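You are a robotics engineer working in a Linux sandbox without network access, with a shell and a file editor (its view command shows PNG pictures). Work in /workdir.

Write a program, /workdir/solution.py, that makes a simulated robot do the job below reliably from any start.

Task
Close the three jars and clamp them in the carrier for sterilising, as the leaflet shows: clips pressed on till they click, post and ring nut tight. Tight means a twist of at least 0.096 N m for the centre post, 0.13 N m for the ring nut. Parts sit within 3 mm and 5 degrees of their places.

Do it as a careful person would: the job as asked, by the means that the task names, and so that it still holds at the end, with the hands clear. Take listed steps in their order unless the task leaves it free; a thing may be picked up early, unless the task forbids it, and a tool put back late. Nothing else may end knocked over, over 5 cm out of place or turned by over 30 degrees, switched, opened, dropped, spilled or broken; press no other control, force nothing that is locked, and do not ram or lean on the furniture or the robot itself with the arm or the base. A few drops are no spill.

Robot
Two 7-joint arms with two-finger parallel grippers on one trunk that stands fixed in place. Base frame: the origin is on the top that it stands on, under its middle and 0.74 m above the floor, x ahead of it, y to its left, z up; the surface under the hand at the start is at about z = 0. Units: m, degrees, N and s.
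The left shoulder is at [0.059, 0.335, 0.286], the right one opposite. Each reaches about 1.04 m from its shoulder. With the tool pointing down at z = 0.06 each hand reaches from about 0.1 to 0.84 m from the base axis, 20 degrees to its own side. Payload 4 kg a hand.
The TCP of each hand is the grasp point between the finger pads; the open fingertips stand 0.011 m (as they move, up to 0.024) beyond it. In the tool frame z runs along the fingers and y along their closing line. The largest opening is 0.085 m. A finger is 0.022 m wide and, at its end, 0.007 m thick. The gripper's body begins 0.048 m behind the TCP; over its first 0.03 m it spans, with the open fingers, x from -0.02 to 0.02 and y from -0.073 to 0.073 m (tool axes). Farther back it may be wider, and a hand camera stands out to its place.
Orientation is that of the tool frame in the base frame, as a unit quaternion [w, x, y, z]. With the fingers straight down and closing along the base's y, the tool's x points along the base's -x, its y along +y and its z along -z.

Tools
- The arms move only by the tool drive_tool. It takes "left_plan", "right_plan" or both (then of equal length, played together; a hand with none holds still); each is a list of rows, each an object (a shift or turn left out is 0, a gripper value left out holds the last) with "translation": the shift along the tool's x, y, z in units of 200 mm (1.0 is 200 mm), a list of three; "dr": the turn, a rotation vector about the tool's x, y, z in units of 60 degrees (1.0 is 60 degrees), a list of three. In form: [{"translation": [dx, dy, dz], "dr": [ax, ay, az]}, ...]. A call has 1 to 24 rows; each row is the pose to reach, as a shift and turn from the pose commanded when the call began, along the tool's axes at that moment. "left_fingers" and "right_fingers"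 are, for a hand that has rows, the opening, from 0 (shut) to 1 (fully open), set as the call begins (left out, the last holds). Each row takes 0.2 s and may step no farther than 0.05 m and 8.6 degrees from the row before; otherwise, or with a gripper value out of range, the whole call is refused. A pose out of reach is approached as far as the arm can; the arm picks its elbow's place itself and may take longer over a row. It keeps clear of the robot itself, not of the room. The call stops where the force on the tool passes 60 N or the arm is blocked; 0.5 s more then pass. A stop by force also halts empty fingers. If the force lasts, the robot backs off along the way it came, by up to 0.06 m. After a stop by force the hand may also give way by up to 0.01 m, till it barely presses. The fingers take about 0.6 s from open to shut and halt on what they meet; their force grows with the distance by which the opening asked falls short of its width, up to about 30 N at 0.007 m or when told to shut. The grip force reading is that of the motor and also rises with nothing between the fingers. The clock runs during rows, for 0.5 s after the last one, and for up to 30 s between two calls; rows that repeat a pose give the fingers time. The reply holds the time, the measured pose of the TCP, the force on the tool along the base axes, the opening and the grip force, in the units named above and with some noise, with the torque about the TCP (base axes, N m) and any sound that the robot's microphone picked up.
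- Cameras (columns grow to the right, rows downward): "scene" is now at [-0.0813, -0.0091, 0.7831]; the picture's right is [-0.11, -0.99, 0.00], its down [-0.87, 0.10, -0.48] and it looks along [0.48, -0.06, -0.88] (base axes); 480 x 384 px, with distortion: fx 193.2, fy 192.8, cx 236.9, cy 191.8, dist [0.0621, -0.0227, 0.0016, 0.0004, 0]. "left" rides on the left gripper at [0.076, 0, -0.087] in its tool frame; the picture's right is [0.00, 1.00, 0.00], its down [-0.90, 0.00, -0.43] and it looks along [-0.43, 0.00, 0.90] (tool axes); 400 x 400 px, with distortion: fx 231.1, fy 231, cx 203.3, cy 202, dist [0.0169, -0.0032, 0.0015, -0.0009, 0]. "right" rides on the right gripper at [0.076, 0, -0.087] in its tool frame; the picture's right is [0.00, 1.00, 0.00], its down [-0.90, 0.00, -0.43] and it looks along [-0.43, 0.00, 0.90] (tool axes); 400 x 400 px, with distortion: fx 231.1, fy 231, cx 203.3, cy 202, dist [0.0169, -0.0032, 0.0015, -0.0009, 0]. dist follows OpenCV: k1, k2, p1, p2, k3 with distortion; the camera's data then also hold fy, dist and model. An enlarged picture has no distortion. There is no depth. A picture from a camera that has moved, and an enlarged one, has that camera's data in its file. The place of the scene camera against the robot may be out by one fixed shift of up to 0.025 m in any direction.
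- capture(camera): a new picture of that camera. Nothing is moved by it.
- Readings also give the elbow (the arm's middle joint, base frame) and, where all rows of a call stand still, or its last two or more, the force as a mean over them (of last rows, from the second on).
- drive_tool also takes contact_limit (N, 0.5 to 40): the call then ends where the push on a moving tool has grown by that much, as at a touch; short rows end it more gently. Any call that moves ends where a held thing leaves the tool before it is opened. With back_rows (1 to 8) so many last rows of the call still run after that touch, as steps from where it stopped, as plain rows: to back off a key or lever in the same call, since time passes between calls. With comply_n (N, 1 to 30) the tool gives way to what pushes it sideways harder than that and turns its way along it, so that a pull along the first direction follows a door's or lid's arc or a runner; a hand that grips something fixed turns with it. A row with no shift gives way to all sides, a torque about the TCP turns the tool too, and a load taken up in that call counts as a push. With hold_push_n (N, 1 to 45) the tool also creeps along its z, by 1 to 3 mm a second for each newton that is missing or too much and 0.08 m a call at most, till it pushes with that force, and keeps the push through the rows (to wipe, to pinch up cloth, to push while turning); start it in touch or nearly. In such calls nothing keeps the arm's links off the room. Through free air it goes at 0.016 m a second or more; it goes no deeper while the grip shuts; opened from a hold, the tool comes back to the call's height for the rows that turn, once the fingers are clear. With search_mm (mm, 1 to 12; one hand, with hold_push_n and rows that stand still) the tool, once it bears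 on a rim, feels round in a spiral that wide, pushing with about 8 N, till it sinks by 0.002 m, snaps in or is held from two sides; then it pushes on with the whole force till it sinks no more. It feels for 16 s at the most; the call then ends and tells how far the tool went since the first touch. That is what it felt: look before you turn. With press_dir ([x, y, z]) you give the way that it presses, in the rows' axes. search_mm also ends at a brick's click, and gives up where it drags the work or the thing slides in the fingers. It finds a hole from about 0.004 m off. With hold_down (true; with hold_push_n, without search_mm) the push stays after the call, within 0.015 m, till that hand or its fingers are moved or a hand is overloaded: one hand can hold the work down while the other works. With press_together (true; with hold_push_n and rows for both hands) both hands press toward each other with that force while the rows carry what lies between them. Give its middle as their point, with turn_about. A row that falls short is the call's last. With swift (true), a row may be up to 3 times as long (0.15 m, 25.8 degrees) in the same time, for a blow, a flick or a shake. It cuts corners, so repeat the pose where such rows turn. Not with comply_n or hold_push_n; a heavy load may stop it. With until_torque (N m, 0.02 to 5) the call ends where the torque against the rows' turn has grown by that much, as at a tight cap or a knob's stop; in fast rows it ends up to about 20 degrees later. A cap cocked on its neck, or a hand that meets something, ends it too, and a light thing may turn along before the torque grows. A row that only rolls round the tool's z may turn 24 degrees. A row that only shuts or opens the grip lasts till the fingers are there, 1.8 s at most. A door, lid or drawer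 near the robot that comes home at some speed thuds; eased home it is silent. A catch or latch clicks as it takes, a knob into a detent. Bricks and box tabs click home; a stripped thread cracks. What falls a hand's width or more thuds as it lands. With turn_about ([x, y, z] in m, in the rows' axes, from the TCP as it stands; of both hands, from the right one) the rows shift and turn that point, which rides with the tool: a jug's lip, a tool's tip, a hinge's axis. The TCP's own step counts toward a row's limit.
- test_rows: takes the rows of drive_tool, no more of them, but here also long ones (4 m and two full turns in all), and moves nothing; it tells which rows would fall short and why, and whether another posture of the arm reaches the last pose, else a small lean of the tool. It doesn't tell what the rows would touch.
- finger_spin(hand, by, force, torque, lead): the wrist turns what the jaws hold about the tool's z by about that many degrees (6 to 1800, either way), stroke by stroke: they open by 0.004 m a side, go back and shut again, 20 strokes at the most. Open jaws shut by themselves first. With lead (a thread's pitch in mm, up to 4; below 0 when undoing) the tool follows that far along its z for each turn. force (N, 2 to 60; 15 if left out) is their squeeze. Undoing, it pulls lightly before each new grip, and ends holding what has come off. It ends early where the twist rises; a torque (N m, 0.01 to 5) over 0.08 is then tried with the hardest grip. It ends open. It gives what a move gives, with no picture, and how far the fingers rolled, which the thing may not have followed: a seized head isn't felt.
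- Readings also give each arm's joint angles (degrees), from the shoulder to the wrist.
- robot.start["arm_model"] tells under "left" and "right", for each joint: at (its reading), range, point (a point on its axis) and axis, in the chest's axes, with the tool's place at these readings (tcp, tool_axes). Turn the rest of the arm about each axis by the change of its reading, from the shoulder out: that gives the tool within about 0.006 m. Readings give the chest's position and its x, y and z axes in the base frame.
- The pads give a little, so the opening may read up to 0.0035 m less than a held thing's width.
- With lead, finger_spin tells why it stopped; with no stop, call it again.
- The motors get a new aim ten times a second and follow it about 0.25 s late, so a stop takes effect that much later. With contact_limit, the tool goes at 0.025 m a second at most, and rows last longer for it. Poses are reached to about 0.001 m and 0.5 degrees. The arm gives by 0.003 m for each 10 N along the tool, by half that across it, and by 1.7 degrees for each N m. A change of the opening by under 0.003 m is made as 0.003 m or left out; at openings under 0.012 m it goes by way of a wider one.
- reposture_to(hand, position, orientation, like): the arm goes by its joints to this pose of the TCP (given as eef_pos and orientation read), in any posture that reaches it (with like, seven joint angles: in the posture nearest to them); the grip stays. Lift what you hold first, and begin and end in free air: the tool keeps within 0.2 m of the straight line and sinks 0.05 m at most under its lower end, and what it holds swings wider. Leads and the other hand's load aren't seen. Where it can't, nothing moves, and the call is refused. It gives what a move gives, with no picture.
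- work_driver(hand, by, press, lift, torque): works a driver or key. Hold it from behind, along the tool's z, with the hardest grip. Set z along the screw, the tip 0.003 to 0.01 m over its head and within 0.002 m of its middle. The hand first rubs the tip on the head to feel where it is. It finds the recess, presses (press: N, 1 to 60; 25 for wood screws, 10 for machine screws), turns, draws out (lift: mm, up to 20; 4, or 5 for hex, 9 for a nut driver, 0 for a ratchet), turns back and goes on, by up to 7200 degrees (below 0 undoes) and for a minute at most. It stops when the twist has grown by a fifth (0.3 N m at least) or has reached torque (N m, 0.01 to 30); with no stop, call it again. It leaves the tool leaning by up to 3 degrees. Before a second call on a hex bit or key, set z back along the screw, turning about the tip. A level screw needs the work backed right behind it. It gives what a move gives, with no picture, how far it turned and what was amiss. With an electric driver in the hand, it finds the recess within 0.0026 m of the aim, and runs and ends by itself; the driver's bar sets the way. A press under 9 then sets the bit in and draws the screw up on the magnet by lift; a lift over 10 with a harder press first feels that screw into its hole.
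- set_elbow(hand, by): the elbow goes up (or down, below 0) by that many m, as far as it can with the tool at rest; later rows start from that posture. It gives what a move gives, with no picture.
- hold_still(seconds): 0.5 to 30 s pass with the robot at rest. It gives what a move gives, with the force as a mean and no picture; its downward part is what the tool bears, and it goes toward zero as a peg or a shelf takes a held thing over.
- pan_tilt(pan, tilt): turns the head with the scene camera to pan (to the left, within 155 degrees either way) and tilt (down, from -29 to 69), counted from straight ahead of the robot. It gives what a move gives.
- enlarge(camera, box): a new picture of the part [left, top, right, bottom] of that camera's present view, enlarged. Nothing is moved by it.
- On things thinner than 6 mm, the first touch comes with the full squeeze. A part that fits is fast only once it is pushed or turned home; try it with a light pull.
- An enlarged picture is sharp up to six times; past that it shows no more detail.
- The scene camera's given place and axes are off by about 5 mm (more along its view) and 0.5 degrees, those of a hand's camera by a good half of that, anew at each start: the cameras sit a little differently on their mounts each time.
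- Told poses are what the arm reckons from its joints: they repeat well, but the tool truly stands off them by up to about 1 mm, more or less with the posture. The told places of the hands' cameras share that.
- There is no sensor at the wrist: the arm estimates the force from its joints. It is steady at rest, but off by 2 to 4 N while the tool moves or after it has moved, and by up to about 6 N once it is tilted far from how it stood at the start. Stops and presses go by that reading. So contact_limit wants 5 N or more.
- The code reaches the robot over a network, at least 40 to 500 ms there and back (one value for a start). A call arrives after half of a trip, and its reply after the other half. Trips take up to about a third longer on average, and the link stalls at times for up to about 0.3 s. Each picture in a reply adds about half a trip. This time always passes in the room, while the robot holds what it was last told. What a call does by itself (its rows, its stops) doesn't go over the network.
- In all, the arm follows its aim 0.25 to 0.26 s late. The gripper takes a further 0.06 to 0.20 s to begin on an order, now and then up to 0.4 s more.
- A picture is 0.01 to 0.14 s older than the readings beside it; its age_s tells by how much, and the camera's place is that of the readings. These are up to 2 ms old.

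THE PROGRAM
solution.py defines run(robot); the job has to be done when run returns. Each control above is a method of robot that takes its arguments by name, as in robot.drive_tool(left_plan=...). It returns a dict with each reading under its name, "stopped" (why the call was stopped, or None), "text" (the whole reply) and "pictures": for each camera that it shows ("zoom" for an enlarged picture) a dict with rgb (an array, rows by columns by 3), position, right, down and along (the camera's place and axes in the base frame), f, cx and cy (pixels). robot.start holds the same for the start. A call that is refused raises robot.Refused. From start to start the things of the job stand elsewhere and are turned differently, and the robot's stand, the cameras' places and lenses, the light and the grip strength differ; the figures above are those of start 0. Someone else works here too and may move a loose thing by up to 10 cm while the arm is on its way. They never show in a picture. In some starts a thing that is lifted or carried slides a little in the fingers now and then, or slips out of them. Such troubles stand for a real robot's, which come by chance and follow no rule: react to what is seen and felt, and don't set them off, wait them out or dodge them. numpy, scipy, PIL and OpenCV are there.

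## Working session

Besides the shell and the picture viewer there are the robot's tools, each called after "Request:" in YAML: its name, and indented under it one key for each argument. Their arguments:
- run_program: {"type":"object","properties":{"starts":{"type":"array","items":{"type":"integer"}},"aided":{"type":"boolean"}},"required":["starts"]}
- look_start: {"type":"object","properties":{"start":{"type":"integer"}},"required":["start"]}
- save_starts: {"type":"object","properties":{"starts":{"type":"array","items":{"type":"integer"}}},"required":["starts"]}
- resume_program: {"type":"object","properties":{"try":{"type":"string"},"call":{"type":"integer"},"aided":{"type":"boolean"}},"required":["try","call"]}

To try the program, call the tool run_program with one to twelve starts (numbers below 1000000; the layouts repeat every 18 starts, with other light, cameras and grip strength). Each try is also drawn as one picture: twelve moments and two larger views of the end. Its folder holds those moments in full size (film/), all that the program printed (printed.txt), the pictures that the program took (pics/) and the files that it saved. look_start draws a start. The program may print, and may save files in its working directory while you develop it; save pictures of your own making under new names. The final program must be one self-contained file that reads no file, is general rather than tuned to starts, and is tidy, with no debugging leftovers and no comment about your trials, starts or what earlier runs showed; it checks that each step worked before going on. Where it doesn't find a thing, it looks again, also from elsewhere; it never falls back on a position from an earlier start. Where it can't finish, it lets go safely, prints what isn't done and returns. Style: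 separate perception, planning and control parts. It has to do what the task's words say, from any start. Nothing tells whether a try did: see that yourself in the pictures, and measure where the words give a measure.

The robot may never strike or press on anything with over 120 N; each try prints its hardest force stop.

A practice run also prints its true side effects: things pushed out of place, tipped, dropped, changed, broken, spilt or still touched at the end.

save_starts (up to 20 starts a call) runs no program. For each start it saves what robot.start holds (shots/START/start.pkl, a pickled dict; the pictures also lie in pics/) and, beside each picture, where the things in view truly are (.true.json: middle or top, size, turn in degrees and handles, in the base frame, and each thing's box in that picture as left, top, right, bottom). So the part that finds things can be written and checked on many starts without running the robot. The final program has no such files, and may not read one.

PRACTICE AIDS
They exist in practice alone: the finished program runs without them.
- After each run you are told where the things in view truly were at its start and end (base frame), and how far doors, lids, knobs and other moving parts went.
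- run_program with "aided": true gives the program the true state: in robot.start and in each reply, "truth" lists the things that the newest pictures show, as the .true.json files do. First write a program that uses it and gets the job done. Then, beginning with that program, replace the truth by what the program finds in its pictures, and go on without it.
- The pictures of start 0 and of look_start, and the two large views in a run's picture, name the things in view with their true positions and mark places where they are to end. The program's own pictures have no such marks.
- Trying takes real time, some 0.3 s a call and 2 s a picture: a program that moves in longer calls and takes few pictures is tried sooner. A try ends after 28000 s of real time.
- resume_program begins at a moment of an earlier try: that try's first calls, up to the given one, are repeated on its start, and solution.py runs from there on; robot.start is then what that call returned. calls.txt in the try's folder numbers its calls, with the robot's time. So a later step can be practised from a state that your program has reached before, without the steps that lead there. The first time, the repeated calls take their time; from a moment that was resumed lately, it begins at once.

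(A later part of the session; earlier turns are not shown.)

```bash
cd /workdir && cat src/00_head* src/10_geometry* src/20_parts*
```

```text
"""Closes three jars and clamps them in the sterilising carrier.

The steps follow the leaflet: centre post, jars, seals, lids, clips, holder, ring nut.
Lengths are in metres and angles in degrees; a pose is a 4 x 4 matrix in the base frame.
"""
import contextlib
import copy
import functools
import itertools

import cv2
import numpy as np
from scipy import ndimage
from scipy.optimize import least_squares
from scipy.spatial import ConvexHull
from scipy.spatial.transform import Rotation

MM = 0.001
X, Y, Z = np.eye(3)


class Setback(Exception):
    """A step did not work out, but may be tried again."""


class Unreachable(Setback):
    """There is no free way to a pose."""


def persist(step, *arguments, tries=3):
    """Takes a step, and takes it again if it does not work out."""
    for _ in range(tries - 1):
        with contextlib.suppress(Setback):
            return step(*arguments)
    return step(*arguments)


# ======================================================================================
# Geometry
# ======================================================================================

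def norm(v):
    v = np.asarray(v)
    return np.sqrt(np.einsum("...i,...i", v, v))


def unit(v):
    v = np.asarray(v, float)
    return v / np.maximum(norm(v), 1e-12)[..., None]


def wrap(angle, period=360.0):
    return (angle + period / 2) % period - period / 2


def heading(angle):
    return np.array([np.cos(np.radians(angle)), np.sin(np.radians(angle)), 0.0])


def bearing(v):
    return np.degrees(np.arctan2(v[1], v[0]))


def angle_between(a, b):
    return np.degrees(np.arccos(np.clip(np.sum(unit(a) * unit(b), axis=-1), -1, 1)))


def shift(x, y=None, z=None):
    pose = np.eye(4)
    pose[:3, 3] = x if y is None else (x, y, z)
    return pose


def turn(axis, angle):
    pose = np.eye(4)
    pose[:3, :3] = Rotation.from_rotvec(unit(axis) * np.radians(angle)).as_matrix()
    return pose


def frame(origin, y_axis, z_axis):
    """The pose with this z axis and a y axis as near to the given one as can be."""
    z_axis = unit(z_axis)
    x_axis = unit(np.cross(y_axis, z_axis))
    pose = shift(origin)
    pose[:3, :3] = np.c_[x_axis, np.cross(z_axis, x_axis), z_axis]
    return pose


def inverse(pose):
    return np.linalg.inv(pose)


def carry(pose, points):
    """Points (n, 3) moved by a pose, or by each of a stack of poses."""
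    points = np.asarray(points, float)
    moved = points @ np.swapaxes(pose[..., :3, :3], -1, -2)
    return moved + (pose[..., None, :3, 3] if points.ndim > 1 else pose[..., :3, 3])


def twist(vector):
    """The small move given by a shift and a rotation vector (radians)."""
    pose = shift(vector[:3])
    pose[:3, :3] = Rotation.from_rotvec(vector[3:]).as_matrix()
    return pose


def turn_vector(a, b):
    """The rotation vector, in the axes of a, that turns pose a into pose b."""
    return Rotation.from_matrix(a[:3, :3].T @ b[:3, :3]).as_rotvec(degrees=True)


def gap(a, b):
    """The distance and the angle between two poses."""
    return norm(a[:3, 3] - b[:3, 3]), norm(turn_vector(a, b))


def turned_about(pose, point, axis, angle):
    return shift(point) @ turn(axis, angle) @ shift(-np.asarray(point)) @ pose


def line(a, b, step=0.04, angle=7.5, extra_turns=0):
    """Evenly spaced poses from just after a to b; whole turns about the vertical may be added."""
    swing = Rotation.from_matrix(b[:3, :3] @ a[:3, :3].T)
    spin = 2 * np.degrees(np.arctan2(*swing.as_quat(canonical=True)[2:]))
    lean = (Rotation.from_euler("z", -spin, degrees=True) * swing).as_rotvec(degrees=True)
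    spin += 360 * extra_turns
    count = max(norm(b[:3, 3] - a[:3, 3]) / step, np.hypot(spin, norm(lean)) / angle, 1)
    share = np.linspace(0, 1, int(np.ceil(count - 1e-6)) + 1)[1:, None]
    turns = (Rotation.from_rotvec(share * spin * Z, degrees=True)
             * Rotation.from_rotvec(share * lean, degrees=True))
    poses = np.tile(np.eye(4), (len(share), 1, 1))
    poses[:, :3, :3] = turns.as_matrix() @ a[:3, :3]
    poses[:, :3, 3] = a[:3, 3] + share * (b[:3, 3] - a[:3, 3])
    return poses


def polyline(poses, **spacing):
    return np.concatenate([line(a, b, **spacing) for a, b in zip(poses, poses[1:])])


def ticks(low, high, spacing):
    """The middles of equal stretches, none longer than spacing."""
    count = max(1, int(np.ceil((high - low) / spacing - 1e-6)))
    return low + (np.arange(count) + 0.5) * (high - low) / count


def grid(*axes):
    return np.stack(np.meshgrid(*axes, indexing="ij"), -1).reshape(-1, len(axes))


def spokes(radius, spacing):
    angles = ticks(0, 2 * np.pi, min(spacing / radius, 0.5))
    return np.c_[np.cos(angles), np.sin(angles), 0 * angles]


def edge_rows(pose, points, tangents, bulge=0.0):
    """Rows of point, tangent and bulge; the outline of a round body lies a bulge beside its centre line."""
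    tangents = np.broadcast_to(tangents, points.shape) @ pose[:3, :3].T
    return np.c_[carry(pose, points), tangents, np.full(len(points), bulge)]


class Box:
    """A box given by its extents along the axes of a pose."""

    def __init__(self, xs, ys, zs, pose=np.eye(4), scale=1.0):
        low, high = np.sort(np.array([xs, ys, zs], float) * scale).T
        self.half = (high - low) / 2
        self.pose = pose @ shift((high + low) / 2)

    def distance(self, points):
        beyond = np.abs((points - self.pose[:3, 3]) @ self.pose[:3, :3]) - self.half
        deepest = np.maximum(np.maximum(beyond[..., 0], beyond[..., 1]), beyond[..., 2])
        return norm(np.maximum(beyond, 0)) + np.minimum(deepest, 0)

    def corners(self):
        return carry(self.pose, np.array(list(itertools.product((-1, 1), repeat=3))) * self.half)

    def surface(self, spacing):
        steps = [np.linspace(-h, h, int(np.ceil(2 * h / spacing)) + 1) for h in self.half]
        points = grid(*steps)
        return carry(self.pose, points[(np.abs(points) > self.half - 1e-9).any(1)])

    def edges(self, spacing):
        rows = []
        for axis, signs in itertools.product(range(3), itertools.product((-1, 1), repeat=2)):
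            if self.half[axis] > 1.5 * MM:
                along = ticks(-self.half[axis], self.half[axis], spacing)[:, None] * np.eye(3)[axis]
                rows.append(edge_rows(self.pose, along + np.insert(signs, axis, 0) * self.half, np.eye(3)[axis]))
        return np.concatenate(rows)


class Cylinder:
    """A cylinder or tube round the z axis of a pose; its sizes are given in millimetres."""

    def __init__(self, radius, heights, bore=0.0, pose=np.eye(4)):
        self.radius, self.bore, self.pose = radius * MM, bore * MM, pose
        self.low, self.high = np.array(heights) * MM
        self.walls = [self.radius, self.bore] if bore else [self.radius]

    def distance(self, points):
        local = (points - self.pose[:3, 3]) @ self.pose[:3, :3]
        r, z = norm(local[..., :2]), local[..., 2]
        across = np.maximum(r - self.radius, self.bore - r) if self.bore else r - self.radius
        along = np.maximum(z - self.high, self.low - z)
        return np.hypot(np.maximum(across, 0), np.maximum(along, 0)) + np.minimum(np.maximum(across, along), 0)

    def surface(self, spacing):
        heights = np.linspace(self.low, self.high, int(np.ceil((self.high - self.low) / spacing)) + 1)
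        circles = [(self.radius, z) for z in heights]
        circles += itertools.product(np.arange(self.bore or spacing / 2, self.radius, spacing), (self.low, self.high))
        return carry(self.pose, np.concatenate([r * spokes(r, spacing) + z * Z for r, z in circles]))

    def edges(self, spacing):
        rows = [edge_rows(self.pose, r * spokes(r, spacing) + z * Z, np.cross(Z, spokes(r, spacing)))
                for r, z in itertools.product(self.walls, (self.low, self.high))]
        axis = ticks(self.low, self.high, spacing)[:, None] * Z
        return np.concatenate(rows + [edge_rows(self.pose, axis, Z, side * self.radius) for side in (1, -1)])


class Circle:
    """An edge alone, round the z axis of a pose; its sizes are given in millimetres."""

    def __init__(self, radius, height, pose=np.eye(4)):
        self.radius, self.height, self.pose = radius * MM, height * MM, pose

    def edges(self, spacing):
        out = spokes(self.radius, spacing)
        return edge_rows(self.pose, self.radius * out + self.height * Z, np.cross(Z, out))


class Torus:
    """A ring of round section about the z axis of a pose; its sizes are given in millimetres."""

    def __init__(self, radius, thickness, pose):
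        self.radius, self.tube, self.pose = radius * MM, thickness / 2 * MM, pose

    def distance(self, points):
        local = (points - self.pose[:3, 3]) @ self.pose[:3, :3]
        return np.hypot(norm(local[..., :2]) - self.radius, local[..., 2]) - self.tube

    def surface(self, spacing):
        out = spokes(self.radius, spacing)
        return carry(self.pose, np.concatenate([self.radius * out + self.tube * n for n in (out, -out, Z, -Z)]))

    def edges(self, spacing):
        out = spokes(self.radius, spacing)
        return np.concatenate([edge_rows(self.pose, self.radius * out, np.cross(Z, out), side * self.tube)
                               for side in (1, -1)])


def moved(solid, pose):
    twin = copy.copy(solid)
    twin.pose = pose @ solid.pose
    return twin


def nearest(solids, points):
    """The signed distance from each point to the nearest of some solids."""
    return np.min([solid.distance(points) for solid in solids], axis=0)


# ======================================================================================
# The parts
# ======================================================================================

def block(xs, ys, zs, pose=np.eye(4)):
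    return Box(xs, ys, zs, pose, scale=MM)


class Kind:
    """A kind of part, in a frame that has z up and its origin under the middle when it stands.

    solids give its shape; where it is of glass, shown are the edges that can be seen and opaque
    what hides things. A turn about z by period leaves it as it was (0: any turn does).
    rests are the directions in its frame that may point up when it lies on the table.
    colour is a hue, the spread of that hue and the least saturation.
    Rounded edges make it look smaller than it is: looks is the share that shows and the doubt about that.
    """

    def __init__(self, name, solids, period, rests=(Z,), colour=None, shown=None, opaque=None, spacing=2 * MM,
                 looks=(0.996, 0.005)):
        self.name, self.solids, self.period, self.rests, self.colour = name, solids, period, unit(rests), colour
        self.glass, self.opaque = shown is not None, solids if opaque is None else opaque
        self.edges = np.concatenate([solid.edges(spacing) for solid in shown or solids])
        self.surface = np.concatenate([solid.surface(1.5 * spacing) for solid in solids])
        self.hull = self.surface[ConvexHull(self.surface).vertices]
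        self.extents = np.c_[self.hull.min(0), self.hull.max(0)]
        self.middle = self.extents.mean(1) * (1 if period == 360 else Z)
        self.radius = norm(self.hull - self.middle).max()
        self.outline = self.surface[::len(self.surface) // 150 + 1]
        share, self.doubt = looks
        self.edges[:, :3] = self.middle + share * (self.edges[:, :3] - self.middle)
        self.edges[:, 6] *= share


RED, ORANGE, BRASS, GREEN, PALE_GREEN = (7, 7, 0.45), (18, 6, 0.7), (41, 8, 0.78), (143, 25, 0.33), (130, 45, 0.16)
BOARD_TOP, STICK_HEIGHT = 10 * MM, 8 * MM
CARRIER_ON_BOARD = shift(0.04, 0, BOARD_TOP) @ turn(Z, 60)
RING_PLACES = [turn(Z, angle) @ shift(57 * MM, 0, 0) for angle in (0, 120, 240)]

BOARD = Kind("board", [block((-150, 150), (-350, 350), (0, 10))], 180, spacing=8 * MM)
STICKS = Kind("sticks", [block((-30, 30), (side * 8, side * 14), (-STICK_HEIGHT / MM, 0)) for side in (1, -1)], 180)
CARRIER = Kind("carrier", [Cylinder(98, (0, 6.5)), Cylinder(95, (6.5, 8.7)), Cylinder(11, (8.7, 14.3)), Cylinder(4, (14.3, 29))]
               + [Cylinder(31.2, (8.7, 18.7), 29, place) for place in RING_PLACES], 120,
               spacing=4 * MM, looks=(0.996, 0.002))
POST = Kind("post", [Cylinder(9, (0, 97)), Cylinder(4, (97, 123)), Cylinder(2.9, (123, 124.3))], 0, (Z, X), BRASS,
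            looks=(0.995, 0.02))
JAR = Kind("jar", [Cylinder(27.5, (0, 66.5)), Cylinder(31, (66.5, 70.5)), Cylinder(22.5, (70.5, 80))], 0,
           (Z, X + 0.05 * Z), RED, opaque=[Cylinder(24.9, (4.5, 59.5))], looks=(0.998, 0.002),
           shown=[Cylinder(24.9, (4.5, 59.5)), Cylinder(27.5, (1, 65)), Circle(31, 66.5), Circle(31, 70.5),
                  Circle(22.7, 70.5), Circle(21.4, 79.8), Circle(20, 78)])
SEAL = Kind("seal", [Cylinder(30.5, (0, 2.5), 23.1), block((30, 37.7), (-5, 5), (0, 2.5))], 360, colour=ORANGE,
            looks=(1.0, 0.002))
LID = Kind("lid", [Cylinder(30.7, (0, 12.3)), Cylinder(12.1, (12.3, 15))], 0, (Z, -Z), PALE_GREEN, opaque=[], looks=(0.993, 0.003),
           shown=[Cylinder(30.7, (0.2, 10.7)), Circle(29, 12.4), Circle(24.6, 0), Circle(23.7, 7.8),
                  Circle(12.1, 12.3), Circle(12.1, 15)])
CLIP = Kind("clip", [block((-34, 34), (-7, 7), (26, 28)), block((-9, 9), (-7, 7), (38, 40))]
            + [block((side * a, side * b), (-7, 7), zs) for side in (1, -1)
               for a, b, zs in ((32.4, 34, (0, 26)), (30.4, 32.4, (1, 3)), (7, 9, (28, 38)))], 180, (Z, Y, X, -Z))
HOLDER = Kind("holder", [Cylinder(14, (0, 16.2), 4.4)]
              + [block((12, 65.8), (-7.5, 7.5), (0.5, 3.8), turn(Z, angle)) for angle in (0, 120, 240)], 120, (Z, -Z), GREEN,
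              looks=(0.997, 0.012))
NUT = Kind("nut", [Cylinder(13.9, (0, 14.1)), Cylinder(12, (14.1, 17.2)), Torus(15.9, 6.4, shift(0, 0, 34.1 * MM) @ turn(X, 90))],
           180, (Z, Y, Y + 0.8 * X, Y - 0.8 * X), BRASS)

STOCK = {SEAL: 3, HOLDER: 1, JAR: 3, LID: 3, NUT: 1, POST: 1, CLIP: 3}


class Part:
    """One thing on the table, with its pose as last seen; it is lost while that pose is not to be trusted."""

    def __init__(self, kind, pose):
        self.kind, self.pose = kind, pose
        self.held = self.lost = self.fitted = False

    def middle(self):
        return carry(self.pose, self.kind.middle)

    def placed(self, solids):
        return [moved(solid, self.pose) for solid in solids]

    def tilt(self):
        return angle_between(self.pose[:3, 2], Z)

    def foot(self):
        return carry(self.pose, self.kind.hull)[:, 2].min()

    def bounds(self):
        return Box(*self.kind.extents, self.pose)
```

```bash
cd /workdir && cat src/30_picture* src/32_fit* src/34_search*
```

```text
# ======================================================================================
# Perception: pictures
# ======================================================================================

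CLEAR_EDGE = 5.0
EDGE_DIRECTIONS = 12


class Camera:
    """A camera; error is the move from where it is told to be to where it truly is, cast the colour it gives to grey."""

    def __init__(self, data, tool=np.eye(4)):
        self.error, self.cast = np.eye(4), np.ones(3, np.float32)
        self.f, self.centre = data["f"], np.array([data["cx"], data["cy"]])
        self.size = np.array(data["rgb"].shape[1::-1])
        self.mount = inverse(tool) @ frame(data["position"], data["down"], data["along"])

    def window(self, tool, target, radius):
        """The box to enlarge so that it shows a ball, as nearly as the field of view allows."""
        seen = carry(inverse(tool @ self.mount @ self.error), target)
        depth = max(seen[2], radius)
        share = np.clip(2 * self.f * radius * max(norm(seen), depth) / depth ** 2 / self.size.min(), 1 / 6, 1)
        size = np.ceil(share * self.size)
        corner = np.clip(np.round(self.centre + self.f * seen[:2] / depth - size / 2), 0, self.size - size)
        return [int(v) for v in (*corner, *(corner + size))]


class Picture:
    """An enlarged, and so undistorted, picture. tool is the pose of the hand that took it, and hand its solids."""

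    def __init__(self, data, camera, tool=np.eye(4), hand=()):
        self.camera, self.tool, self.hand = camera, tool, hand
        self.rgb = np.asarray(data["rgb"], np.float32)
        self.f, self.centre = data["f"], np.array([data["cx"], data["cy"]])
        self.size = np.array(self.rgb.shape[1::-1])

    @property
    def pose(self):
        return self.tool @ self.camera.mount @ self.camera.error

    def tones(self):
        """Brightness, red over green and yellow over blue, all as logarithms."""
        return np.log(self.rgb + 12) @ np.float32([[1 / 3, 1, 0.5], [1 / 3, -1, 0.5], [1 / 3, 0, -1]])

    def slopes(self):
        """The structure tensor (xx, xy, yy) of the tones, in units of the picture's grain."""
        smooth = cv2.GaussianBlur(self.tones, (0, 0), 0.9)
        across, down = (cv2.Sobel(smooth, -1, *order, scale=1 / 8) for order in ((1, 0), (0, 1)))
        grain = np.maximum(np.percentile(np.hypot(across, down), 35, axis=(0, 1)), 0.002).astype(np.float32)
        across, down = across / grain, down / grain
        return np.dstack([(a * b).sum(-1) for a, b in ((across, across), (across, down), (down, down))])

    def contrast(self, pixels, normals):
        """The strength of edges at pixels (n, m, 2) that run square to normals (n, 2)."""
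        xx, xy, yy = np.moveaxis(cv2.remap(self.slopes, pixels.astype(np.float32), None, cv2.INTER_CUBIC), -1, 0)
        nx, ny = normals.T[..., None]
        across = nx * nx * xx + 2 * nx * ny * xy + ny * ny * yy
        return np.sqrt(np.maximum(across - 1.5 * (xx + yy - across), 0))

    def edge_maps(self, reach):
        """For each of some directions, how clearly an edge with that normal stands out within reach pixels."""
        xx, xy, yy = np.moveaxis(self.slopes, -1, 0)
        total, maps = xx + yy + 1e-6, []
        disc = cv2.getStructuringElement(cv2.MORPH_ELLIPSE, (2 * reach + 1,) * 2)
        for nx, ny in np.float32([heading(180 * k / EDGE_DIRECTIONS)[:2] for k in range(EDGE_DIRECTIONS)]):
            aligned = (nx * nx * xx + 2 * nx * ny * xy + ny * ny * yy) / total
            near = cv2.dilate(aligned ** 6 * total / (total + CLEAR_EDGE ** 2), disc)
            maps.append(cv2.GaussianBlur(near, (0, 0), reach / 2) - cv2.blur(near, (10 * reach + 21,) * 2))
        return np.stack(maps)

    def colour_map(self, hue, spread, least):
        balanced = cv2.GaussianBlur(self.rgb, (0, 0), 1) / self.camera.cast
        hues, saturations, _ = np.moveaxis(cv2.cvtColor(balanced, cv2.COLOR_RGB2HSV), -1, 0)
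        return np.exp(-0.5 * (wrap(hues - hue) / spread) ** 2) * np.clip(4 * saturations / least - 3, 0, 1)

    def colours_at(self, points):
        pixels = self.project(points)
        columns, rows = pixels[self.inside(pixels)].astype(int).T
        return self.rgb[rows, columns]

    def project(self, points, pose=None):
        pose = self.pose if pose is None else pose
        seen = (points - pose[:3, 3]) @ pose[:3, :3]
        return self.centre + self.f * seen[..., :2] / np.maximum(seen[..., 2:], 1e-3)

    def inside(self, pixels, border=2):
        return ((pixels > border) & (pixels < self.size - 1 - border)).all(-1)

    def on_level(self, pixels, height):
        """Where the rays through pixels meet a level plane."""
        rays = np.c_[(np.reshape(pixels, (-1, 2)) - self.centre) / self.f, np.ones(np.size(pixels) // 2)] @ self.pose[:3, :3].T
        return self.pose[:3, 3] + rays * ((height - self.pose[2, 3]) / np.minimum(rays[:, 2:], -1e-3))


def colour_cast(pictures, board):
    """The colour in which some pictures of one camera show the grey board."""
    points = carry(board, grid(*(ticks(low, high, 0.01) for low, high in BOARD.extents[:2]), (BOARD_TOP,)))
    colours = np.concatenate([picture.colours_at(points) for picture in pictures]) + 1
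    return np.median(colours / colours.mean(1, keepdims=True), axis=0)


def hidden(points, eye, solids, reach=0.12):
    """Whether any of the solids lies on the first stretch of the way from each point to the eye."""
    if not len(solids):
        return np.zeros(len(points), bool)
    way, gone = unit(eye - points), np.full(len(points), 0.6 * MM)
    length, blocked = np.minimum(norm(eye - points) - 0.03, reach), np.zeros(len(points), bool)
    for _ in range(40):
        live = np.flatnonzero(~blocked & (gone < length))
        if not len(live):
            break
        free = nearest(solids, points[live] + gone[live, None] * way[live])
        blocked[live] = free < -0.1 * MM
        gone[live] += np.maximum(free, 0) + 0.7 * MM
    return blocked


# ======================================================================================
# Perception: fitting a part's edges to pictures
# ======================================================================================

ARM_ERROR = 0.6 * MM


def outline(edges, pose, eye):
    """The points and tangents of a part's edges as an eye sees them."""
    points, tangents = carry(pose, edges[..., :3]), edges[..., 3:6] @ np.swapaxes(pose[..., :3, :3], -1, -2)
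    bulge, aside = edges[..., 6:], np.cross(tangents, points - eye)
    sine = np.clip(bulge / np.maximum(norm(aside), MM)[..., None], -0.5, 0.5)
    return points + bulge * (np.sqrt(1 - sine ** 2) * unit(aside) + sine * np.cross(tangents, unit(aside))), tangents


def visible_edges(kind, pose, picture, blockers=()):
    eye = picture.pose[:3, 3]
    points, tangents = outline(kind.edges, pose, eye)
    keep = picture.inside(picture.project(points)) & (norm(np.cross(tangents, unit(points - eye))) > 0.25)
    for solids, place, reach in ((kind.opaque, pose, 2 * kind.radius), (picture.hand, picture.tool, 0.25),
                                 (blockers, np.eye(4), 0.2)):
        local = inverse(place)
        keep[keep] = ~hidden(carry(local, points[keep]), carry(local, eye), solids, reach)
    return kind.edges[keep]


class Trace:
    """A part's visible edges in one picture, matched to the edges that the picture shows.

    offset is how far the camera seems to have stood from its place; axes has its z along the line of sight.
    """

    def __init__(self, kind, pose, picture, blockers=()):
        self.picture, self.edges = picture, visible_edges(kind, pose, picture, blockers)
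        self.offset = np.zeros(3)
        self.sight = carry(inverse(picture.pose), carry(pose, kind.middle))
        self.axes = frame(self.sight, Y, self.sight)[:3, :3]

    def project(self, pose):
        """Sets the edges' places and normals in the picture, and its pixels per metre there."""
        self.camera = self.picture.pose @ shift(self.offset)
        self.points, tangents = outline(self.edges, pose, self.camera[:3, 3])
        self.pixels = self.picture.project(self.points, self.camera)
        along = unit(self.picture.project(self.points + MM * tangents, self.camera) - self.pixels)
        self.normals = np.c_[-along[:, 1], along[:, 0]]
        self.seen = (self.points - self.camera[:3, 3]) @ self.camera[:3, :3]
        self.scale = self.picture.f / np.maximum(self.seen[:, 2], 0.02)

    def match(self, pose, reach):
        """For each edge point the distance to the likeliest edge in the picture, and its weight."""
        self.project(pose)
        spread = max(reach * np.median(self.scale), 0.9)
        steps = np.arange(-int(2 * spread) - 2, int(2 * spread) + 3)
        strength = self.picture.contrast(self.pixels[:, None] + steps[:, None] * self.normals[:, None], self.normals)
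        before, here, after = strength[:, :-2], strength[:, 1:-1], strength[:, 2:]
        places = steps[1:-1] + np.clip((after - before) / np.maximum(4 * here - 2 * before - 2 * after, 1e-6), -0.5, 0.5)
        weights = ((here > before) & (here >= after)) * here ** 2 / (here ** 2 + CLEAR_EDGE ** 2)
        weights = weights * np.exp(-0.5 * (places / spread) ** 2)
        best = np.arange(len(weights)), (weights * here ** 0.25).argmax(1)
        return places[best] / self.scale, weights[best]

    def levers(self, centre):
        """How the edges move along their normals as the part moves, and as the camera does."""
        ray = self.seen[:, :2] / self.seen[:, 2:]
        push = np.c_[self.normals, -(self.normals * ray).sum(1)]
        world = push @ self.camera[:3, :3].T
        return np.c_[world, np.cross(self.points - centre, world)], -np.c_[push, np.cross(self.seen, push)]


def leeway(shifts, turns, axes=np.eye(4)):
    """The weights that tie a fit to its first guess, from the expected errors (mm, degrees) along some axes."""
    spread = np.r_[np.broadcast_to(shifts, 3) * MM, np.radians(np.broadcast_to(turns, 3))]
    return np.kron(np.eye(2), axes[:3, :3].T) / spread[:, None]


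FREE = leeway(10, 15)
STANDING = leeway((10, 10, 0.01), (0.01, 0.01, 15))
NUDGED = leeway((2, 2, 0.8), (0.01, 0.01, 2))


class Fit:
    """The pose of a part that agrees best with some pictures. score is the share of its edges that show."""

    REACHES = (3 * MM, 1.5 * MM, 0.8 * MM, 0.4 * MM)

    def __init__(self, kind, guess, pictures, ties=FREE, reaches=REACHES, blockers=(), calibrate=False):
        self.kind, self.guess, self.pose, self.ties = kind, guess, guess, ties
        self.calibrate, self.traces = calibrate, []
        offsets = {}
        for reach in reaches:
            self.traces = [Trace(kind, self.pose, picture, blockers) for picture in pictures]
            self.traces = [trace for trace in self.traces if len(trace.edges) > 5]
            for trace in self.traces:
                trace.offset = offsets.setdefault(trace.picture, trace.offset)
            for _ in range(3):
                self.improve(reach)
        weights = np.concatenate([trace.match(self.pose, 0.4 * MM)[1] for trace in self.traces] + [np.zeros(1)])
        self.score, self.support = weights.mean(), len(weights)

    def improve(self, reach):
        """One least-squares step for the pose, a small offset of each picture and perhaps the camera's error."""
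        centre, count = carry(self.pose, self.kind.middle), 12 + 3 * len(self.traces)
        gone = np.r_[centre - carry(self.guess, self.kind.middle),
                     Rotation.from_matrix(self.pose[:3, :3] @ self.guess[:3, :3].T).as_rotvec()]
        rows, wanted = [np.c_[self.ties, np.zeros((6, count - 6))]], [-self.ties @ gone]
        mounting = leeway((2, 2, 3), 0.3) if self.calibrate else leeway(1e-4, 1e-4)
        error = self.traces[0].picture.camera.error if self.calibrate and self.traces else np.eye(4)
        rows.append(np.c_[np.zeros((6, 6)), mounting, np.zeros((6, count - 12))])
        wanted.append(-mounting @ np.r_[error[:3, 3], np.radians(turn_vector(np.eye(4), error))])
        for index, trace in enumerate(self.traces):
            misses, weights = trace.match(self.pose, reach)
            weights = np.sqrt(weights * min(1, 30 / len(weights))) / (0.8 * reach)
            part, camera = trace.levers(centre)
            own = np.eye(count)[12 + 3 * index:15 + 3 * index]
            spread = np.hypot(ARM_ERROR if len(self.traces) > 1 else 1e-5, self.kind.doubt * norm(trace.sight) * Z)
            stay = trace.axes.T / spread[:, None]
            rows += [(np.c_[part, camera, np.zeros((len(part), count - 12))] + camera[:, :3] @ own) * weights[:, None],
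                     stay @ own]
            wanted += [misses * weights, -stay @ trace.offset]
        rows, wanted = np.concatenate(rows), np.concatenate(wanted)
        step = np.linalg.solve(rows.T @ rows, rows.T @ wanted)
        self.pose = shift(centre) @ twist(step[:6]) @ shift(-centre) @ self.pose
        for trace, change in zip(self.traces, step[12:].reshape(-1, 3)):
            trace.offset += change
        if self.calibrate and self.traces:
            self.traces[0].picture.camera.error = error @ twist(step[6:12])


# ======================================================================================
# Perception: searching pictures for a part
# ======================================================================================

PATCH = 0.08


def ball_directions(count):
    height = ticks(-1, 1, 2 / count)
    angle = np.pi * (3 - np.sqrt(5)) * np.arange(count)
    return np.c_[np.sqrt(1 - height ** 2)[:, None] * np.c_[np.cos(angle), np.sin(angle)], height]


def thinned(items, count):
    return items[np.linspace(0, len(items) - 1, count).astype(int)]


def stretches(features, count):
    """Weights (count, n) that average over groups of like rows, the groups being grown from far-apart seeds."""
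    seeds = [features[norm(features - features.mean(0)).argmax()]]
    while len(seeds) < count:
        seeds.append(features[norm(features[:, None] - np.array(seeds)).min(1).argmax()])
    for _ in range(4):
        weights = np.exp(-(norm(features - np.array(seeds)[:, None]) / 0.3) ** 2) + 1e-12
        weights /= weights.sum(0)
        weights /= weights.sum(1, keepdims=True)
        seeds = weights @ features
    return weights


class Template:
    """For each side from which a kind may be seen, a sample of the edges that show, sorted into stretches."""

    SIDES = ball_directions(150)
    STRETCHES = 7

    def __init__(self, kind):
        eyes = kind.middle + 0.3 * self.SIDES[:, None]
        points, tangents = outline(kind.edges, np.eye(4), eyes)
        shows = norm(np.cross(tangents, unit(points - eyes))) > 0.6
        shows[shows] = ~hidden(points[shows], np.broadcast_to(eyes, points.shape)[shows], kind.opaque)
        self.kind, self.weights = kind, []
        self.samples = np.array([thinned(np.flatnonzero(row), 64) for row in shows])
        for side, seen, sample in zip(self.SIDES, points, self.samples):
            flat = frame(kind.middle, Z, side)[:3, :2]
            doubled = 2 * np.arctan2(*(tangents[sample] @ flat).T)
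            features = np.c_[seen[sample] @ flat / kind.radius, 0.4 * np.cos(doubled), 0.4 * np.sin(doubled)]
            self.weights.append(stretches(features, self.STRETCHES))
        self.weights = np.array(self.weights)
        inner = grid(*(ticks(low, high, 2.5 * MM) for low, high in kind.extents))
        self.core = thinned(inner[nearest(kind.opaque or kind.solids, inner) < -0.7 * MM], 23) if kind.colour else None

    def project(self, poses, picture):
        """For each pose the edge points that show, the directions of their normals, and the stretches' weights."""
        eye = picture.pose[:3, 3]
        sides = (np.einsum("nji,nj->ni", poses[:, :3, :3], eye - carry(poses, self.kind.middle)) @ self.SIDES.T).argmax(1)
        points, tangents = outline(self.kind.edges[self.samples[sides]], poses, eye)
        along = picture.project(points + MM * tangents) - picture.project(points)
        normals = np.round(np.arctan2(along[..., 0], -along[..., 1]) / np.pi * EDGE_DIRECTIONS)
        return points, normals.astype(np.int32) % EDGE_DIRECTIONS, self.weights[sides]


@functools.cache
def template(kind):
    return Template(kind)


def weighted_samples(picture, maps, points, layers, weights, shifts):
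    """Sums (poses, sums, shifts) over what some layers of maps hold where shifted points show in a picture."""
    maps[:, [0, -1]] = maps[:, :, [0, -1]] = 0
    points, moves = np.float32(carry(inverse(picture.pose), points))[..., None], np.float32(shifts @ picture.pose[:3, :3]).T
    sums, (_, height, width) = [], maps.shape
    for batch in np.array_split(np.arange(len(points)), len(points) * len(shifts) // 2000 + 1):
        scale = np.float32(picture.f) / np.maximum(points[batch, :, 2] + moves[2], 0.01)
        column, row = (np.clip((points[batch, :, k] + moves[k]) * scale + np.float32(picture.centre[k] + 0.5),
                               0, size - 1).astype(np.int32) for k, size in enumerate((width, height)))
        sums.append(np.float32(weights[batch]) @ maps.take((layers[batch, :, None] * height + row) * width + column))
    return np.concatenate(sums)


class Scan:
    """Rates many poses of a part at once, by its colour and by the edges within a tolerance of its outline."""

    def __init__(self, pictures, tolerance):
        self.edges, self.colours = {}, {}
        for picture in pictures:
            distance = (picture.pose[2, 3] - 0.02) / max(-picture.pose[2, 2], 0.5)
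            self.edges[picture] = picture.edge_maps(max(1, round(tolerance * picture.f / distance)))

    def blank(self, points):
        """Disregards what the pictures show within the outline of some points."""
        for picture, maps in self.edges.items():
            if (carry(inverse(picture.pose), points)[:, 2] > 0.02).all():
                covered = np.zeros(maps.shape[1:], np.uint8)
                cv2.fillConvexPoly(covered, cv2.convexHull(picture.project(points).astype(np.int32)), 1)
                maps[:, cv2.dilate(covered, np.ones((7, 7))) > 0] = 0

    def edge_share(self, kind, poses, shifts, picture):
        """How much of the outline shows; a stretch that is missing altogether counts heavily."""
        shares = weighted_samples(picture, self.edges[picture], *template(kind).project(poses, picture), shifts)
        return np.exp(np.log(np.maximum(shares, 0) + 0.03).mean(1)) - 0.03

    def colour_share(self, kind, poses, shifts, picture):
        if (picture, kind.colour) not in self.colours:
            self.colours[picture, kind.colour] = picture.colour_map(*kind.colour)[None]
        points = carry(poses, template(kind).core)
        layers = np.zeros(points.shape[:2], np.int32)
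        return weighted_samples(picture, self.colours[picture, kind.colour], points, layers,
                                layers[:, None] + 1 / layers.shape[1], shifts)[:, 0]

    def rate(self, kind, poses, shifts):
        """The rating of each pose, moved by each shift."""
        total, views = np.zeros((len(poses), len(shifts))), np.zeros(len(shifts))
        middles = carry(poses, kind.middle).mean(0) + shifts
        around = middles + 0.8 * kind.radius * np.array([X, Y, -X, -Y])[:, None]
        for picture in self.edges:
            weight = picture.inside(picture.project(around)).mean(0) ** 3
            in_view = weight > 0.1
            if in_view.any():
                rating = self.edge_share(kind, poses, shifts[in_view], picture)
                if kind.colour:
                    rating += 0.3 * self.colour_share(kind, poses, shifts[in_view], picture)
                total[:, in_view] += weight[in_view] * rating
                views += weight * in_view
        return total / np.maximum(views, 0.4)


@functools.cache
def attitudes(kind, leans=(0,)):
    """Poses of a kind in all its rests and turns, with its middle above the origin and its foot at z = 0."""
    poses = []
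    for rest in kind.rests:
        level = inverse(frame(np.zeros(3), np.cross(rest, X + 0.1 * Y), rest)) @ shift(-kind.middle)
        span = norm(np.cross(kind.hull - kind.middle, rest)).max()
        for yaw in ticks(0, kind.period if abs(rest[2]) == 1 else 360, np.degrees(7 * MM / span)):
            poses += [turn(heading(yaw + way), lean) @ turn(Z, yaw) @ level
                      for lean in leans for way in range(0, 360, 45 if lean else 360)]
    poses = np.array(poses)
    poses[:, 2, 3] -= carry(poses, kind.hull)[..., 2].min(1)
    return poses


def difference(kind, a, b):
    """How far two poses of a kind differ, as far as its shape lets one tell."""
    return nearest(kind.solids, carry(inverse(a) @ b, kind.outline)).max()


def peaks(kind, scan, poses, shifts, count, apart):
    """The best rated of some poses and shifts, none of them like a better one."""
    ratings = scan.rate(kind, poses, shifts)
    found = []
    for index in np.argsort(-ratings.max(1))[:30 * count]:
        pose = shift(shifts[ratings[index].argmax()]) @ poses[index]
        if len(found) < count and all(difference(kind, pose, other) > apart for other in found):
            found.append(pose)
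    return found


def polished(kind, scan, pose):
    """Climbs from a pose to a better rated one nearby; gives the rating and that pose."""
    for step in (2.5 * MM, 1.5 * MM, 1.0 * MM):
        middle, moves = carry(pose, kind.middle), grid(*[(-1, 0, 1)] * 3)
        poses = np.tile(np.eye(4), (len(moves), 1, 1))
        poses[:, :3, :3] = Rotation.from_rotvec(1.5 * step / kind.radius * moves).as_matrix()
        poses = shift(middle) @ poses @ shift(-middle) @ pose
        ratings = scan.rate(kind, poses, step * moves)
        best = np.unravel_index(ratings.argmax(), ratings.shape)
        pose = shift(step * moves[best[1]]) @ poses[best[0]]
    return ratings.max(), pose


def guesses(kind, point, pictures, spread=0.014):
    """Likely poses of a kind that rests in any attitude near a point: (rating, pose), the best first."""
    across = ticks(-spread, spread, 3.5 * MM)
    rough = peaks(kind, Scan(pictures, 2.2 * MM), shift(point) @ attitudes(kind, (0, 13, 26)),
                  grid(across, across, (-5 * MM, 0, 5 * MM)), 12, 3 * MM)
    scan = Scan(pictures, 1.0 * MM)
    return sorted((polished(kind, scan, pose) for pose in rough), key=lambda guess: -guess[0])


def clarity(fit):
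    """How well a fit shows the part itself, and not just edges of other things: about 1 where it is there."""
    scan, here = Scan([trace.picture for trace in fit.traces], 0.6 * MM), (fit.kind, fit.pose[None], np.zeros((1, 3)))
    if not scan.edges:
        return 0.0
    share = np.mean([scan.edge_share(*here, picture) for picture in scan.edges])
    colour = np.mean([scan.colour_share(*here, picture) for picture in scan.edges]) if fit.kind.colour else 1
    return np.sqrt(fit.score * max(share, 0)) * min(1, colour / 0.3) / {JAR: 0.27, LID: 0.4}.get(fit.kind, 0.5)


def identify(kind, point, pictures, blockers=()):
    """The best fit of a kind that rests in any attitude near a point."""
    return max((Fit(kind, pose, pictures, reaches=Fit.REACHES[1:], blockers=blockers)
                for _, pose in guesses(kind, point, pictures)[:3]), key=lambda fit: fit.score)


def sightings(kind, scan, places, leans=(0,)):
    """Where in the square patches round some places a kind may lie: (rating, pose), the best first."""
    across = ticks(-PATCH / 2, PATCH / 2, 3.4 * MM)
    shifts, poses, found = grid(across, across, (0,)), attitudes(kind, leans), []
    for place in places:
        ratings = scan.rate(kind, shift(place) @ poses, shifts)
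        best = ratings.max(0).reshape(len(across), -1)
        for index in np.flatnonzero((best == ndimage.maximum_filter(best, 7)) & (best > 0.1)):
            found.append((best.flat[index], shift(place + shifts[index]) @ poses[ratings[:, index].argmax()]))
    return sorted(found, key=lambda sighting: -sighting[0])
```

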